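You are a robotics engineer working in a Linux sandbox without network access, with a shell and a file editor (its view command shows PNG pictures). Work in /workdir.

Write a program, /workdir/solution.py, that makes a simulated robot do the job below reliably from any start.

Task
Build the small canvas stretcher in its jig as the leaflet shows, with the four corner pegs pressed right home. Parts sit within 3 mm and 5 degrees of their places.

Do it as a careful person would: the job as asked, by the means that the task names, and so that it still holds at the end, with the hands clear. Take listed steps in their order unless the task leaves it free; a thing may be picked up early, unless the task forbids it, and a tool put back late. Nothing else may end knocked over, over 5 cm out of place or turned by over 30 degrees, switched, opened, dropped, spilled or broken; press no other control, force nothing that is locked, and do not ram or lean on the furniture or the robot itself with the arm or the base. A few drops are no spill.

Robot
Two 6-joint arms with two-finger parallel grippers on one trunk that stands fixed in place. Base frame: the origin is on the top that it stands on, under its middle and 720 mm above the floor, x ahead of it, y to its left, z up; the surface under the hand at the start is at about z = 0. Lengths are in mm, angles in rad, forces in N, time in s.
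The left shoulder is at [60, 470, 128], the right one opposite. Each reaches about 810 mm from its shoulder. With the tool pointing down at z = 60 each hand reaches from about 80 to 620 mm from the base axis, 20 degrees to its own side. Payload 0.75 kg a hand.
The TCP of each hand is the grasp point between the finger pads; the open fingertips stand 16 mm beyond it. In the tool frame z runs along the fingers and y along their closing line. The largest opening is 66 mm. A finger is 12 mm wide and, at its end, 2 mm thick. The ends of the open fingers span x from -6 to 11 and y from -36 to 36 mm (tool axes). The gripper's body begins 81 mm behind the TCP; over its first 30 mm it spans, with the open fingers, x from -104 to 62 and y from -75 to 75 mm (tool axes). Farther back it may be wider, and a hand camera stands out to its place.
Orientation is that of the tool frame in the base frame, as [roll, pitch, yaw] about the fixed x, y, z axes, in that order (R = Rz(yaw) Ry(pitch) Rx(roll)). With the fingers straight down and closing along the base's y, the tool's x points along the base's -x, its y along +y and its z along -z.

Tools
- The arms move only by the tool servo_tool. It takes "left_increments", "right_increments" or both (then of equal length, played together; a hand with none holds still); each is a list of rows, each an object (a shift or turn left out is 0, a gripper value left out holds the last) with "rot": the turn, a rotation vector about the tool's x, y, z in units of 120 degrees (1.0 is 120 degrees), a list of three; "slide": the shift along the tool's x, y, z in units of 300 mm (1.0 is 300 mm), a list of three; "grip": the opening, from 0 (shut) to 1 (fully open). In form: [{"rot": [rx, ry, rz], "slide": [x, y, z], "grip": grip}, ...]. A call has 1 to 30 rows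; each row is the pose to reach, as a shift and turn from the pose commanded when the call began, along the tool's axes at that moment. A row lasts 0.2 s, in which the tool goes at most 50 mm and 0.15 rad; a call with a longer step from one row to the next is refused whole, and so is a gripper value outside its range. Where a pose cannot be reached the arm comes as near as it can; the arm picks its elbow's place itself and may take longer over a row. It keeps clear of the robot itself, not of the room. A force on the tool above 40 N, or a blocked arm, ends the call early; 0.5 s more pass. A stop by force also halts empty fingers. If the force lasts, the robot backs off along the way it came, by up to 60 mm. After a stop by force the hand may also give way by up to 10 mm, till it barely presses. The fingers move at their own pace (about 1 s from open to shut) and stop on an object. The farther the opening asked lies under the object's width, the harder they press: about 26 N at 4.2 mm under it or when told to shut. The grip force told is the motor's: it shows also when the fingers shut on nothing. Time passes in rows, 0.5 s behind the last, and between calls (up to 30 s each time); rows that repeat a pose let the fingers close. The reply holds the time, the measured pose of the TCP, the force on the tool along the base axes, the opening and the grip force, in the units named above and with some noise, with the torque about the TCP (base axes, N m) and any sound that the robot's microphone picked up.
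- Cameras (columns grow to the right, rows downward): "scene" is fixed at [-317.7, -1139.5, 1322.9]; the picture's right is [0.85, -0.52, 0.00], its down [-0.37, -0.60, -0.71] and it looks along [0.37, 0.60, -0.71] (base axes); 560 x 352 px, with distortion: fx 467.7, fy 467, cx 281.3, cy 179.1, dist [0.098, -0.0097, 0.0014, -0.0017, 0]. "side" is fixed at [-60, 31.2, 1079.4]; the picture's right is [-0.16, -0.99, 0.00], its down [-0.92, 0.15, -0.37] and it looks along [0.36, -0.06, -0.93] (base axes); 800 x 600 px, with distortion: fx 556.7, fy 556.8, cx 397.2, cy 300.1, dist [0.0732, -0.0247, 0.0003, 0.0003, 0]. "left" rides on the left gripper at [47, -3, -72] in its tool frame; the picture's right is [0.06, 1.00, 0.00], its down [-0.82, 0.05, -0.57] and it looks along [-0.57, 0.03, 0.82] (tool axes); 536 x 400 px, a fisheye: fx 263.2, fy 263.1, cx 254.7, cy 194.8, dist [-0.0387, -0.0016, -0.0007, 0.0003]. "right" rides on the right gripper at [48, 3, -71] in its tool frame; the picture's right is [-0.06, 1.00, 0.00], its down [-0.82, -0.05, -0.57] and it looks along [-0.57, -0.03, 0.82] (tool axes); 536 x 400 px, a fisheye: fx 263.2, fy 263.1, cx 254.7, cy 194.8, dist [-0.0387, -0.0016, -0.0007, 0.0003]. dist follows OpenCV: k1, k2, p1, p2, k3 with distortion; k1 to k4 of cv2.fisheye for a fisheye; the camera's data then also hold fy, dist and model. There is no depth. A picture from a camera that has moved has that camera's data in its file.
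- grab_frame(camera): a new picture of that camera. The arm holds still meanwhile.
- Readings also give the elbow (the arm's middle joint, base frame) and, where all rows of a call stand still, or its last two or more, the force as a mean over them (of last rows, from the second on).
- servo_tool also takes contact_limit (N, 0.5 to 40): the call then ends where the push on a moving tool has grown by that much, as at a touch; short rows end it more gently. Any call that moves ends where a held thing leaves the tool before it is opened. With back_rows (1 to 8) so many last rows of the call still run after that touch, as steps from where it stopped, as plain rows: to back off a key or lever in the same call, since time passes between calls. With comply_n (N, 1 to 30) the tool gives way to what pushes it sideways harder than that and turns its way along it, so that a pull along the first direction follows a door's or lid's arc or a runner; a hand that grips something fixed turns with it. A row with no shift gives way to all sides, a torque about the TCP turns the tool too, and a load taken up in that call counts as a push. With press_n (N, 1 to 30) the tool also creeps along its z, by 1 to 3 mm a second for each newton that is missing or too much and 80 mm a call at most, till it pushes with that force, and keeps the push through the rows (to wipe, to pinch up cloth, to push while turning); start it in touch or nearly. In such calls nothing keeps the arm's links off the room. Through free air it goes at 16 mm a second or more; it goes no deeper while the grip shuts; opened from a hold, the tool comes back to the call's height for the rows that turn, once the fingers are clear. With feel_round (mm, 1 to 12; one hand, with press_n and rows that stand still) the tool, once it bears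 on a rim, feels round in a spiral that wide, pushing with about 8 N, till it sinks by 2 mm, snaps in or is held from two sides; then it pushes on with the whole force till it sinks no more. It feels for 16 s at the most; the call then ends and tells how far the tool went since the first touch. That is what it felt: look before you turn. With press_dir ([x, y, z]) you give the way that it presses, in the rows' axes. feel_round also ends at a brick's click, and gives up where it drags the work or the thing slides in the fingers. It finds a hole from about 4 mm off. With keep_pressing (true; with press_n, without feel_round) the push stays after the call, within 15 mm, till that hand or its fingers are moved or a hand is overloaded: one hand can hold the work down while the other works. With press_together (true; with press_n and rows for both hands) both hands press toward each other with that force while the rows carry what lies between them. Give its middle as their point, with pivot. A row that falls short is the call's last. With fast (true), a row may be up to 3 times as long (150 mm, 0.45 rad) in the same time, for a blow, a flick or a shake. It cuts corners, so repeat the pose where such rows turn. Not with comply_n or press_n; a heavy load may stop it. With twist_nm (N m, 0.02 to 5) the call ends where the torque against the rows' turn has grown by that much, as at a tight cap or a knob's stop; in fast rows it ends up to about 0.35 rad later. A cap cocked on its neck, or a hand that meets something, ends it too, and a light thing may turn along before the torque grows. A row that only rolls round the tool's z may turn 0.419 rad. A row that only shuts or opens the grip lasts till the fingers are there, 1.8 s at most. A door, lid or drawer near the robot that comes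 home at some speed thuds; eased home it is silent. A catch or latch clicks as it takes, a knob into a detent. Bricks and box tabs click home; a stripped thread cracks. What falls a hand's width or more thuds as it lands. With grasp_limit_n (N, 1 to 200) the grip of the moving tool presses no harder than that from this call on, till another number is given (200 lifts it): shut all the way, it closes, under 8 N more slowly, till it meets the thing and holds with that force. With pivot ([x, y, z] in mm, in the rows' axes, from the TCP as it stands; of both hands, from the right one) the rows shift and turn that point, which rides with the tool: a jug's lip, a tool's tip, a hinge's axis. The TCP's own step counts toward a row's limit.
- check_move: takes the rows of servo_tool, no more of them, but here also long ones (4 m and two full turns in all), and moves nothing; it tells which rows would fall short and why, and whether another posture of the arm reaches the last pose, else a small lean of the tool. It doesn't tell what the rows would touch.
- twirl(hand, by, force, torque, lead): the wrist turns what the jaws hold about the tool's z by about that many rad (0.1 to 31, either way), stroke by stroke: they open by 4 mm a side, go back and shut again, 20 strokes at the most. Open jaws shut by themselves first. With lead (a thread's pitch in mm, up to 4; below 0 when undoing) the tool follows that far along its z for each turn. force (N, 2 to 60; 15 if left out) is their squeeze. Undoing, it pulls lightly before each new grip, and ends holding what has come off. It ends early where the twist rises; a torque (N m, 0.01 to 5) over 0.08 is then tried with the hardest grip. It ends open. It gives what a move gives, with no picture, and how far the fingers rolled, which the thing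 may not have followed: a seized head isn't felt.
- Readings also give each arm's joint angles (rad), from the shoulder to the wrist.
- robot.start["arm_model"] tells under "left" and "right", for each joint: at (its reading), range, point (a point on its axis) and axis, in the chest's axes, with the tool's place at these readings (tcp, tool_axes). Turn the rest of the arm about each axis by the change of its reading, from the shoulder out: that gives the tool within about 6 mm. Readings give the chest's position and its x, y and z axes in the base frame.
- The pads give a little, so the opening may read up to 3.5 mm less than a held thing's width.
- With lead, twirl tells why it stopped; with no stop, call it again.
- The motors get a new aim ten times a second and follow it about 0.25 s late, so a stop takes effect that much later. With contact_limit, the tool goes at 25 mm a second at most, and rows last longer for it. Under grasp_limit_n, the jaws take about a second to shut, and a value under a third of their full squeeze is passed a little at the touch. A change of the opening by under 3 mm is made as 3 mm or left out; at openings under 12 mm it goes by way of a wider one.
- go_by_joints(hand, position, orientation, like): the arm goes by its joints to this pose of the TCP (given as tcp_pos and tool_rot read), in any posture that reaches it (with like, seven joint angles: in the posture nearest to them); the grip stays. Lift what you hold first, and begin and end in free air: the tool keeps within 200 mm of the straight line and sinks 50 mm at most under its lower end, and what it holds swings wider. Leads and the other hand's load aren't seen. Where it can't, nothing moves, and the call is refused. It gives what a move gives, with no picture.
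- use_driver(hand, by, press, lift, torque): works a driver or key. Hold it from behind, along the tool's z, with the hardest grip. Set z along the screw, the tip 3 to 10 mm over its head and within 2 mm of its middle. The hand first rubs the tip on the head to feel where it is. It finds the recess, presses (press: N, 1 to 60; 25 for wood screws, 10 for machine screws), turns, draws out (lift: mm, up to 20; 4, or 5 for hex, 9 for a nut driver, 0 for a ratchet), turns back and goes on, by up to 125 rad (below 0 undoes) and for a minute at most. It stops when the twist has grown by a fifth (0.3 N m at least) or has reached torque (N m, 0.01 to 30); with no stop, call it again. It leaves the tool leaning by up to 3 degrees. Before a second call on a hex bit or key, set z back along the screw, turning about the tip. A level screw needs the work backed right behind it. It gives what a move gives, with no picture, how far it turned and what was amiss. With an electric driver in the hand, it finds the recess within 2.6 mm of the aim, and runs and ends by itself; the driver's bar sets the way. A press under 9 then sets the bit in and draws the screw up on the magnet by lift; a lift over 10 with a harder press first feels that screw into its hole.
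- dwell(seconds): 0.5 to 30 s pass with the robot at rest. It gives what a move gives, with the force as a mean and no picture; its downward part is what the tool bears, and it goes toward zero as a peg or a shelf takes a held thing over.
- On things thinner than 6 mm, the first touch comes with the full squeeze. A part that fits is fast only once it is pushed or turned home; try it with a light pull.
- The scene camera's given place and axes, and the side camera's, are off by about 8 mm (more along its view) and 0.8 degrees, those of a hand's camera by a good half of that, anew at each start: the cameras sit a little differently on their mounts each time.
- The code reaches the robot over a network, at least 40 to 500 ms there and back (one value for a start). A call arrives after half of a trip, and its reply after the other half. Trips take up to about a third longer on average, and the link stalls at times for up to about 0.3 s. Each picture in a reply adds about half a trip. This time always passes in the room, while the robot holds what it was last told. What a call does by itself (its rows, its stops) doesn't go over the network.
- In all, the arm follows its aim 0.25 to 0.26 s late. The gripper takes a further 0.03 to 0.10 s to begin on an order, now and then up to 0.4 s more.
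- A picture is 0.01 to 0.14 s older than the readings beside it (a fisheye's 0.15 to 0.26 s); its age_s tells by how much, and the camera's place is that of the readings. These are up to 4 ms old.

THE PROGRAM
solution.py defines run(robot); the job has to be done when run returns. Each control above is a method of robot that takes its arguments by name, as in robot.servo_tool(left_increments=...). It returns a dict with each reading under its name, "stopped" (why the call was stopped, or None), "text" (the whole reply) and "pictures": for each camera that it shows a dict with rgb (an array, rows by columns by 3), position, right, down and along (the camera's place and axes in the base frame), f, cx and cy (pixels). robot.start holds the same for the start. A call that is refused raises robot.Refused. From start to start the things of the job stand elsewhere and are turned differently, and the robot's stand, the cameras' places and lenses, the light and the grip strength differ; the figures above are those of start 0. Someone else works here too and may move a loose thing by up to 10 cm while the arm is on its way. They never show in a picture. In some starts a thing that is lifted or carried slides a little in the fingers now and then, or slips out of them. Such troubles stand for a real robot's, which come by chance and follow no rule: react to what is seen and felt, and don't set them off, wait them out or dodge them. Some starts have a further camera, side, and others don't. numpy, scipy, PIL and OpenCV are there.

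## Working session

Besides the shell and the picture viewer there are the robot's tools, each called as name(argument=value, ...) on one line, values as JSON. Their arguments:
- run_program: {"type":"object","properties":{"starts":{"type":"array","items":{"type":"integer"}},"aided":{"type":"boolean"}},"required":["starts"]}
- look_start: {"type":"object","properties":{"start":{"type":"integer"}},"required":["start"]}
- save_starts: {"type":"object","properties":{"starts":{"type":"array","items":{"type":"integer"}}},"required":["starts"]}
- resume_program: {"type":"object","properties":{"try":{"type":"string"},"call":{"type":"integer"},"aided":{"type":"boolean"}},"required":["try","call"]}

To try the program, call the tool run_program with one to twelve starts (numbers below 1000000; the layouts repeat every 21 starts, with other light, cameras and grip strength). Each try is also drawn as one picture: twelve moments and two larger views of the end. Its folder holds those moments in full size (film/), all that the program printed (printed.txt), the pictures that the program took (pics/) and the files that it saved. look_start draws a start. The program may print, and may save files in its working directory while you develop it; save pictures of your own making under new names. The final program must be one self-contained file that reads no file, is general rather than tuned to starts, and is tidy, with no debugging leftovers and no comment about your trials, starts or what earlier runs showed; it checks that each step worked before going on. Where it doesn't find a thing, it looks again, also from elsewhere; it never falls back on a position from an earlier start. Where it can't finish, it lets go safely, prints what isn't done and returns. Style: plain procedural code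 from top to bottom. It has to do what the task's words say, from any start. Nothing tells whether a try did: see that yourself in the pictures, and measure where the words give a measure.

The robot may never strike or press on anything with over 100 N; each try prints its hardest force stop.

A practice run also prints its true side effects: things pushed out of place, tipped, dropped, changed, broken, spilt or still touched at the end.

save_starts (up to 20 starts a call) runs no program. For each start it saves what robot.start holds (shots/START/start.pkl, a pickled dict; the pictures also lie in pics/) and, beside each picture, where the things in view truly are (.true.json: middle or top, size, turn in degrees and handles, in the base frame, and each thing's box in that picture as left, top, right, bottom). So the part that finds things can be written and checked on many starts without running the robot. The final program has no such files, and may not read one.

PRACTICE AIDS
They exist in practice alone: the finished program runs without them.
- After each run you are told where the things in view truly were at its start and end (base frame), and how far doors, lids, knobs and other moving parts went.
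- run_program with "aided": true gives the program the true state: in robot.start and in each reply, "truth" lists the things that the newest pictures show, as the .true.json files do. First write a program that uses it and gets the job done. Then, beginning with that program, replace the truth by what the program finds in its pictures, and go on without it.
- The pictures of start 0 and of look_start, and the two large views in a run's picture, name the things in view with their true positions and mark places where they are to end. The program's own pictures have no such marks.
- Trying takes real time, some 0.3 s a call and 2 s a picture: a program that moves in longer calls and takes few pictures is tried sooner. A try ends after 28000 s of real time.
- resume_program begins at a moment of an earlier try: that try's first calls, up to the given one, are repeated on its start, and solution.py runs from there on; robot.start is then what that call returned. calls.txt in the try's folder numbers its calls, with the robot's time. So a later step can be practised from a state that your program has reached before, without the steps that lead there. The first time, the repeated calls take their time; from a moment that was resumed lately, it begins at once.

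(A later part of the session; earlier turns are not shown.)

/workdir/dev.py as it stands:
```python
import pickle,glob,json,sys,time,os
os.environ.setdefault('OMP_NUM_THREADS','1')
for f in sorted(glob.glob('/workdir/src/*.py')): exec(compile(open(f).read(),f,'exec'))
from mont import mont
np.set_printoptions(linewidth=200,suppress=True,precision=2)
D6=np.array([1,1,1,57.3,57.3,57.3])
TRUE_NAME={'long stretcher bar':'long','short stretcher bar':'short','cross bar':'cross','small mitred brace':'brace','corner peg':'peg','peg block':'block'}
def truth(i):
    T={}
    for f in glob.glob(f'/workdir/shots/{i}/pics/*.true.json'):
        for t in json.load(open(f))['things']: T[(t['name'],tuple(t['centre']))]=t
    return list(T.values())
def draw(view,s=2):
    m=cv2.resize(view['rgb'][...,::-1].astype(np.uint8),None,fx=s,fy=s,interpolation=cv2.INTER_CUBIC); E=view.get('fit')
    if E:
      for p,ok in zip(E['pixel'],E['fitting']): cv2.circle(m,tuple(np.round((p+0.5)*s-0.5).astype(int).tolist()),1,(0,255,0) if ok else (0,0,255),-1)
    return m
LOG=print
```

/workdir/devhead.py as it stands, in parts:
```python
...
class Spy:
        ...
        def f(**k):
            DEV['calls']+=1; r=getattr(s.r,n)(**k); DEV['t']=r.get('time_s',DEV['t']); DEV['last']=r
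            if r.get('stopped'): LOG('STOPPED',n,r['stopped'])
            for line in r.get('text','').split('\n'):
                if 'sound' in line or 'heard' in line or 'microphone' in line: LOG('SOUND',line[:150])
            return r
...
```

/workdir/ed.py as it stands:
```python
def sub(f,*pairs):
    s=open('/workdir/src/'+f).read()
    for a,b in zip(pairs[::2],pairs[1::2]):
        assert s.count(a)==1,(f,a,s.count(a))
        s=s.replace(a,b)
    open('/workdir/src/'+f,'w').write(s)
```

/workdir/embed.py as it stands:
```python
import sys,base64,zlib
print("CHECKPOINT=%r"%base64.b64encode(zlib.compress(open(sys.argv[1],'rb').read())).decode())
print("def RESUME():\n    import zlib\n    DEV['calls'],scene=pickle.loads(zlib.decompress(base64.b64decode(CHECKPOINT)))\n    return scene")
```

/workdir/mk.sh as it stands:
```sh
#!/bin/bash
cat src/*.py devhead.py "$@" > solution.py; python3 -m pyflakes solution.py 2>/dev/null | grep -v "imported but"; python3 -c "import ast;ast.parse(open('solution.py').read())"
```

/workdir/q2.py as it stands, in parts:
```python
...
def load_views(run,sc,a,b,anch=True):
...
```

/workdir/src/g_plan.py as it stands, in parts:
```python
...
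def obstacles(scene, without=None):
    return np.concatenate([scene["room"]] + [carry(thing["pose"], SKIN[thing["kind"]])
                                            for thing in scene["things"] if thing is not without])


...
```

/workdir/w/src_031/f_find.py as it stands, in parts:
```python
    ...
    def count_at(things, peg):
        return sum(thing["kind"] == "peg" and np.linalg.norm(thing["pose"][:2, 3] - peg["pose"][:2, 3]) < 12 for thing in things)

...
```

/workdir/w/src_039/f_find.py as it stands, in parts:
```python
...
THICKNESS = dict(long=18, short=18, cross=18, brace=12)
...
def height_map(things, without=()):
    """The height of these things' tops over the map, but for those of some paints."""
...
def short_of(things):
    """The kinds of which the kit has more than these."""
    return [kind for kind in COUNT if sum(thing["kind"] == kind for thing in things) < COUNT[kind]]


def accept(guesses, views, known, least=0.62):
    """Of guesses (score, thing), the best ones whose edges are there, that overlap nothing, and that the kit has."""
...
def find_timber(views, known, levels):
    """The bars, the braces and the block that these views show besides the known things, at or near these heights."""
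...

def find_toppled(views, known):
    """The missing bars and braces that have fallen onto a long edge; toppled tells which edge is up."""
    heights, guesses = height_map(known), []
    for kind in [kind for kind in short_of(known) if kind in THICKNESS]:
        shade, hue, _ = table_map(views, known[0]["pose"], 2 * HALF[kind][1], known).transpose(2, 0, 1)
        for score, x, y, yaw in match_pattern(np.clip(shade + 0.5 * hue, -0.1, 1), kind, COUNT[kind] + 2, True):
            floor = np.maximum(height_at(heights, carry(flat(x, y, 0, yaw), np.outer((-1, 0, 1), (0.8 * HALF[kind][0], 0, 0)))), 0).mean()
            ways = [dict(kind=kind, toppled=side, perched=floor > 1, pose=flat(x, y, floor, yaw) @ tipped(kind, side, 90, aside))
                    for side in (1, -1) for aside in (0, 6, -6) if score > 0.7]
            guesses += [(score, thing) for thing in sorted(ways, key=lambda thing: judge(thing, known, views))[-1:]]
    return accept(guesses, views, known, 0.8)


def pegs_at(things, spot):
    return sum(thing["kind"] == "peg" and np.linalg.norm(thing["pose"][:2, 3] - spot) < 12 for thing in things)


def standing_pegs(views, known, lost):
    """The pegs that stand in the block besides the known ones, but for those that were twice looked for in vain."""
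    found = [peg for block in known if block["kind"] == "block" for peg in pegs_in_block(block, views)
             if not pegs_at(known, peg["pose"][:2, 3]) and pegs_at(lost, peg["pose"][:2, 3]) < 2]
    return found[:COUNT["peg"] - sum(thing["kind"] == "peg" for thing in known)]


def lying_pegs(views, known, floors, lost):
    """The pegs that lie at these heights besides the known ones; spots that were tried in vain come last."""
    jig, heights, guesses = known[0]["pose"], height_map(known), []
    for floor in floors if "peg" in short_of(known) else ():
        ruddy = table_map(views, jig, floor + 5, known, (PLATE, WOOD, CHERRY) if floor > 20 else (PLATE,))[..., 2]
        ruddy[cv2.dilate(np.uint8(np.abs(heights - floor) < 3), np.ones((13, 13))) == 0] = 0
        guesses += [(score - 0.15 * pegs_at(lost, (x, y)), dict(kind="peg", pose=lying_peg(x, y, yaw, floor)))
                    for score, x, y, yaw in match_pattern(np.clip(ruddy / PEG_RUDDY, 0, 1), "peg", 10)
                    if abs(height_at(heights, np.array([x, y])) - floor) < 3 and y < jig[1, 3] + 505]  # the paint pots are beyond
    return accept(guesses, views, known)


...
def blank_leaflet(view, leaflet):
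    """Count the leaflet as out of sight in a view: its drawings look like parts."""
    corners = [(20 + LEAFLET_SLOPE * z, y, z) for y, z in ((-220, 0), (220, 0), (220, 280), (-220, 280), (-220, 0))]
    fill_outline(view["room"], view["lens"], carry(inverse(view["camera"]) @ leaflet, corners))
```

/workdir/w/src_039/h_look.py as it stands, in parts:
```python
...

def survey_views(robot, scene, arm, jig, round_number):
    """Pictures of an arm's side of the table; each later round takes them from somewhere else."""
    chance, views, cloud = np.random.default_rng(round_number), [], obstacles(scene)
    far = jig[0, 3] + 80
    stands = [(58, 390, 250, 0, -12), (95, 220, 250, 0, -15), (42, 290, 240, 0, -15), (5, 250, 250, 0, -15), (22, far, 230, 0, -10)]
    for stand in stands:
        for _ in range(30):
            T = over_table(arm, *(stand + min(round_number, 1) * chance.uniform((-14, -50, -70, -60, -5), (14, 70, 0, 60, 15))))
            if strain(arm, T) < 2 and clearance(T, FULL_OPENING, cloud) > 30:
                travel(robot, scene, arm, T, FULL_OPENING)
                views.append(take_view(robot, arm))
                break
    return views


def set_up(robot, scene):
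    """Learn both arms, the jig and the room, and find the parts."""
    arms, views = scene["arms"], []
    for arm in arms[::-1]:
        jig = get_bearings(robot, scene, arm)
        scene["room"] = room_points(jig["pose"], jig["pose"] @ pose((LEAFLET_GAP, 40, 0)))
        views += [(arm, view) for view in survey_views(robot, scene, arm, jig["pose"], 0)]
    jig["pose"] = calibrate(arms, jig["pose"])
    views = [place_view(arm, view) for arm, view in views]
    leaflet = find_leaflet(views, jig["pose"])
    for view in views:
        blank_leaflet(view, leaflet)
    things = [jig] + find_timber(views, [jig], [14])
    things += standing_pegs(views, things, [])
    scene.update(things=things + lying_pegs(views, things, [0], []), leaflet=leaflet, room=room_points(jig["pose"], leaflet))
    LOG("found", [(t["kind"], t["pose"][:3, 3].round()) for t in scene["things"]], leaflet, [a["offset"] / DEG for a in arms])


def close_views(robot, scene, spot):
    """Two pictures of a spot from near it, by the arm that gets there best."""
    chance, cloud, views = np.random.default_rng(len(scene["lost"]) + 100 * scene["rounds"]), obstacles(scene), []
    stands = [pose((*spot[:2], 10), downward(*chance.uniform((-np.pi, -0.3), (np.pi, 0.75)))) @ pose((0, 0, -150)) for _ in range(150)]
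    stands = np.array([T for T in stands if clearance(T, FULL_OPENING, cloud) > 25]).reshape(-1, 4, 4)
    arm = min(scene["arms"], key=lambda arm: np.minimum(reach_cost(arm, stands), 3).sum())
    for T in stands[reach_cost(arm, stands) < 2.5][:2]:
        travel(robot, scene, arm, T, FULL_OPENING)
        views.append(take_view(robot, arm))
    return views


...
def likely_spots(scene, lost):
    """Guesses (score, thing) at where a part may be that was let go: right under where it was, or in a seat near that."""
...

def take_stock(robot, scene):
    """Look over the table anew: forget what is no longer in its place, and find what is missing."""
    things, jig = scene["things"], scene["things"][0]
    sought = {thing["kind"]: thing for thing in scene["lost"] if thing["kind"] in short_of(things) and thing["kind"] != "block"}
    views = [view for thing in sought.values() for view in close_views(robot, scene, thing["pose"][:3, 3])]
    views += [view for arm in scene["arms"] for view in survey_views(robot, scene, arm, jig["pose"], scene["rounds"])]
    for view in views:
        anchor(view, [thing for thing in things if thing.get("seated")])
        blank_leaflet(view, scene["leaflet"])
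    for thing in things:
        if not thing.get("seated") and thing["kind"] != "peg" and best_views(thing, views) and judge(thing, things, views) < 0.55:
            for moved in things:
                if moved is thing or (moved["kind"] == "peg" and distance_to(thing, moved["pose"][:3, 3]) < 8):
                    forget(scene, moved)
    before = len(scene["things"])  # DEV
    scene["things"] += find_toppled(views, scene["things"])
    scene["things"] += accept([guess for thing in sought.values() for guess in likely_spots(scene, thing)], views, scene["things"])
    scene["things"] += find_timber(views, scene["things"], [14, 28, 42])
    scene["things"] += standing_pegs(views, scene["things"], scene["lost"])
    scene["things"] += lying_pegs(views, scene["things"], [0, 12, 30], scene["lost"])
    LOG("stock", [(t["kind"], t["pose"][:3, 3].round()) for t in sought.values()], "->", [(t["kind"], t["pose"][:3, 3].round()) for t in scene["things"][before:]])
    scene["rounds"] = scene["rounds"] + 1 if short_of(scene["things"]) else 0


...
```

```bash
cd /workdir; PYTHONPATH=. python3 - <<'E'
from ed import sub
sub('f_find.py','''def find_toppled(views, known):
    """The missing bars and braces that have fallen onto a long edge; toppled tells which edge is up."""
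    heights, guesses = height_map(known), []
    for kind in [kind for kind in short_of(known) if kind in THICKNESS]:
''','''def count_at(things, kind, spot, within=12):
    return sum(thing["kind"] == kind and np.linalg.norm(thing["pose"][:2, 3] - spot) < within for thing in things)


def find_toppled(views, known, lost):
    """The bars and braces that have fallen onto a long edge near where they were lost; toppled tells which edge is up."""
    heights, guesses = height_map(known), []
    for kind in [kind for kind in short_of(known) if kind in THICKNESS]:
''',
'''for aside in (0, 6, -6) if score > 0.7]''','''for aside in (0, 6, -6) if score > 0.7 and count_at(lost, kind, (x, y), 200)]''',
'''def pegs_at(things, spot):
    return sum(thing["kind"] == "peg" and np.linalg.norm(thing["pose"][:2, 3] - spot) < 12 for thing in things)


''','',
'''if not pegs_at(known, peg["pose"][:2, 3]) and pegs_at(lost, peg["pose"][:2, 3]) < 2]''',
'''if not count_at(known, "peg", peg["pose"][:2, 3]) and count_at(lost, "peg", peg["pose"][:2, 3]) < 2]''',
'''pegs_at(lost, (x, y))''','''count_at(lost, "peg", (x, y))''')
sub('h_look.py','''def survey_views(robot, scene, arm, jig, round_number):
    """Pictures of an arm's side of the table; each later round takes them from somewhere else."""
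    chance, views, cloud = np.random.default_rng(round_number), [], obstacles(scene)
''','''def fresh_chance(scene):
    """Random numbers that differ with each loss and with each round of looking."""
    return np.random.default_rng(len(scene["lost"]) + 100 * scene["rounds"])


def survey_views(robot, scene, arm, jig):
    """Pictures of an arm's side of the table; each later round takes them from somewhere else."""
    chance, views, cloud = fresh_chance(scene), [], obstacles(scene)
''',
'min(round_number, 1) * chance','bool(scene["rounds"]) * chance',
'survey_views(robot, scene, arm, jig["pose"], 0)','survey_views(robot, scene, arm, jig["pose"])',
'survey_views(robot, scene, arm, jig["pose"], scene["rounds"])','survey_views(robot, scene, arm, jig["pose"])',
'''np.random.default_rng(len(scene["lost"]) + 100 * scene["rounds"]), obstacles(scene), []''','''fresh_chance(scene), obstacles(scene), []''',
'''def take_stock(robot, scene):''','''def worth_a_look(scene, found):
    """Leave out what was twice looked for in vain, lying just so, until a round of looking has found nothing else."""
    return [thing for thing in found if scene["rounds"] or 2 > count_at(
        [other for other in scene["lost"] if other.get("toppled", 0) == thing.get("toppled", 0)], thing["kind"], thing["pose"][:2, 3], 25)]


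def take_stock(robot, scene):''',
'''    scene["things"] += find_toppled(views, scene["things"])
''','',
'''    scene["things"] += find_timber(views, scene["things"], [14, 28, 42])
''','''    scene["things"] += worth_a_look(scene, find_timber(views, scene["things"], [14, 28, 42]))
    scene["things"] += worth_a_look(scene, find_toppled(views, scene["things"], scene["lost"]))
''')
E
grep -n "pegs_at\|round_number" src/*.py; cat rs.sh
```

```text
#!/bin/bash
# rs.sh pkl after_setback kinds tries
python3 embed.py runs/$1.pkl > w/ck.py; echo "AFTER_SETBACK=$2; KINDS='${3:-peg}'.split(); TRIES=${4:-4}" >> w/ck.py; ./mk.sh w/ck.py w/r.py
```

```bash
cd /workdir; cat > r3.py <<'E'
from q2 import *
dev.LOG=lambda *a,view=None: None
def stock(run,pk,a,b,drop=None,lost=None):
    _,s=pickle.load(open(f'runs/{run}/s{pk}.pkl','rb'))
    if drop: s['things']=[t for t in s['things'] if not drop(t)]
    if lost: s['lost']=lost(s['lost'])
    s['rounds']=0
    V=load_views(run,s,a,b)
    for v in V: blank_leaflet(v,s['leaflet'])
    n=len(s['things']); t=time.time()
    sought={t['kind']:t for t in s['lost'] if t['kind'] in short_of(s['things'])}
    s['things']+=accept([g for t in sought.values() for g in likely_spots(s,t)],V,s['things'])
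    s['things']+=worth_a_look(s,find_timber(V,s['things'],[14,28,42]))
    s['things']+=worth_a_look(s,find_toppled(V,s['things'],s['lost']))
    print(run,b,len(V),len(s['lost']),[(f['kind'],f['pose'][:3,3].round(),f.get('toppled')) for f in s['things'][n:]],round(time.time()-t,1),flush=True)
stock('040_start102',224,225,268); stock('040_start102',276,277,320); stock('040_start102',328,329,372)
stock('040_start96',676,677,721); stock('040_start96',729,730,772)
stock('038_start77',113,114,156)
run='036_start60'
st=[int(l.split()[0]) for l in open(f'runs/{run}/log.txt') if ' stock ' in l]
pks=sorted(int(os.path.basename(f)[1:-4]) for f in glob.glob(f'runs/{run}/s*.pkl'))
for b in (327,505,643,779,915):
    pk=max(p for p in pks if p<b-30)
    stock(run,pk,b-44,b,drop=lambda t:t['kind']=='short' and t['pose'][1,3]<-180)
E
python3 r3.py
```

```text
040_start102 268 12 1 [('cross', array([385., 289.,  -0.]), None)] 3.4
040_start102 320 12 2 [('cross', array([383., 290.,  -0.]), None)] 0.1
040_start102 372 12 3 [('cross', array([382., 292.,  -0.]), None)] 0.0
040_start96 721 12 0 [] 0.0
040_start96 772 12 2 [('brace', array([  15., -308.,   -0.]), None)] 3.8
038_start77 156 12 1 [('long', array([110., 110.,  -0.]), None)] 3.6
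036_start60 327 12 1 [('short', array([ 336., -217.,   15.]), 1)] 14.0
036_start60 505 13 1 [('short', array([ 335., -216.,   15.]), 1)] 15.5
036_start60 643 12 2 [('short', array([ 347., -222.,   -0.]), None)] 0.1
036_start60 779 13 3 [('short', array([ 346., -223.,   -0.]), None)] 0.1
036_start60 915 13 4 [('short', array([ 346., -222.,   -0.]), None)] 0.1
```

```bash
cd /workdir; PYTHONPATH=. python3 - <<'E'
from ed import sub
sub('h_look.py','''    scene["things"] += accept([guess for thing in sought.values() for guess in likely_spots(scene, thing)], views, scene["things"])
''','''    guesses = [guess for thing in sought.values() for guess in likely_spots(scene, thing)]
    scene["things"] += worth_a_look(scene, accept(guesses, views, scene["things"]))
''',
'''    return [thing for thing in found if scene["rounds"] or 2 > count_at(
        [other for other in scene["lost"] if other.get("toppled", 0) == thing.get("toppled", 0)], thing["kind"], thing["pose"][:2, 3], 25)]
''','''    def tries(thing):
        lost = [other for other in scene["lost"] if other.get("toppled", 0) == thing.get("toppled", 0)]
        return count_at(lost, thing["kind"], thing["pose"][:2, 3], 25)

    return [thing for thing in found if scene["rounds"] or tries(thing) < 2]
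''')
E
sed -i "s/s\['things'\]+=accept(\[g for t in sought.values() for g in likely_spots(s,t)\],V,s\['things'\])/s['things']+=worth_a_look(s,accept([g for t in sought.values() for g in likely_spots(s,t)],V,s['things']))/" r3.py; python3 r3.py; cat w/r.py
```

```text
040_start102 268 12 1 [('cross', array([385., 289.,  -0.]), None)] 3.5
040_start102 320 12 2 [('cross', array([383., 290.,  -0.]), None)] 0.1
040_start102 372 12 3 [('cross', array([382., 292.,  -0.]), None)] 0.0
040_start96 721 12 0 [] 0.0
040_start96 772 12 2 [('brace', array([  15., -308.,   -0.]), None)] 3.8
038_start77 156 12 1 [('long', array([110., 110.,  -0.]), None)] 3.7
036_start60 327 12 1 [('short', array([ 336., -217.,   15.]), 1)] 15.0
036_start60 505 13 1 [('short', array([ 335., -216.,   15.]), 1)] 15.9
036_start60 643 12 2 [('short', array([ 335., -217.,   15.]), 1)] 14.5
036_start60 779 13 3 [('short', array([ 335., -217.,   15.]), 1)] 8.8
036_start60 915 13 4 [('short', array([ 336., -217.,   15.]), -1)] 15.8
def run(robot):
    robot=Spy(robot); scene=RESUME(); arms=scene['arms']
    if 'leaflet' not in scene:
        jig=scene['things'][0]['pose']; scene['leaflet']=np.array([jig[0,3]+161,scene['room'][:1116,1].mean(),0])
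    jig=scene['things'][0]['pose']
    if np.shape(scene['leaflet'])==(3,): scene['leaflet']=pose(scene['leaflet'],jig[:3,:3])
    scene['room']=room_points(jig,scene['leaflet'])
    try:
        for attempt in range(TRIES):
            try:
                if attempt or AFTER_SETBACK:
                    for arm in arms: back_off(robot,scene,arm,True)
                    if not any(arm['load'] for arm in arms): take_stock(robot,scene)
                for kind in KINDS:
                    while open_places(scene,kind): make_move(robot,scene,kind)
                break
            except (Setback, robot.Refused) as trouble:
                print(f"Setback: {trouble}"); LOG("SETBACK", trouble); SAVE(scene)
    except Exception: LOG('CRASH',traceback.format_exc())
```

```bash
cd /workdir; ./rs.sh 040_start102/s224 True "cross" 4; echo ok
```

```text
ok
```

resume_program(try="040_start102", call=224)

```text
start 102: the program ran to its end; ended at 554 s after 79 calls; force stops 0; side effects: none; picture: runs/041_start102/film.png
truly, at the start (base frame, mm): long stretcher bar middle [290.0, 219.0, 17.0], turned -1.0 degrees; short stretcher bar middle [324.0, 477.0, 17.0], turned -177.0 degrees; long stretcher bar middle [298.0, 299.0, 17.0], turned -6.0 degrees; short stretcher bar middle [332.0, -215.0, 17.0], turned 0.0 degrees; cross bar middle [346.0, 382.0, 9.0], turned 6.0 degrees; small mitred brace middle [77.0, -216.0, 6.0], turned -75.0 degrees; small mitred brace middle [302.0, -479.0, 6.0], turned -17.0 degrees; small mitred brace middle [233.0, -345.0, 6.0], turned -110.0 degrees; small mitred brace middle [597.0, -384.0, 6.0], turned 34.0 degrees; corner peg middle [514.0, -174.0, 5.0], turned 171.0 degrees; corner peg middle [317.0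, -271.0, 5.0], turned 137.0 degrees; corner peg middle [319.0, -332.0, 5.0], turned 111.0 degrees; corner peg middle [380.0, -322.0, 5.0], turned -137.0 degrees; green paint pot middle [323.0, 541.0, 28.0], turned -90.0 degrees; oil bottle middle [403.0, 613.0, 37.0], turned -90.0 degrees; red paint pot middle [323.0, 613.0, 28.0], turned -90.0 degrees
truly, at the end (base frame, mm): long stretcher bar middle [433.0, 0.0, 29.0], turned 90.0 degrees; short stretcher bar middle [328.0, 135.0, 29.0], turned 0.0 degrees; long stretcher bar middle [223.0, 0.0, 29.0], turned -90.0 degrees; short stretcher bar middle [328.0, -135.0, 29.0], turned -180.0 degrees; cross bar middle [329.0, -1.0, 21.0], turned 180.0 degrees; small mitred brace middle [77.0, -216.0, 6.0], turned -75.0 degrees; small mitred brace middle [302.0, -479.0, 6.0], turned -17.0 degrees; small mitred brace middle [233.0, -345.0, 6.0], turned -110.0 degrees; small mitred brace middle [597.0, -384.0, 6.0], turned 34.0 degrees; corner peg middle [514.0, -174.0, 5.0], turned 171.0 degrees; corner peg middle [317.0, -271.0, 5.0], turned 137.0 degrees; corner peg middle [319.0, -332.0, 5.0], turned 111.0 degrees; corner peg middle [380.0, -322.0, 5.0], turned -137.0 degrees; leaflet middle [595.0, 95.0, 133.0], turned -91.0 degrees; peg block middle [433.0, -335.0, 9.0], turned -90.0 degrees
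```

```bash
cd /workdir; ./mk.sh; cp -r src w/src_042
```

```text
(no output)
```

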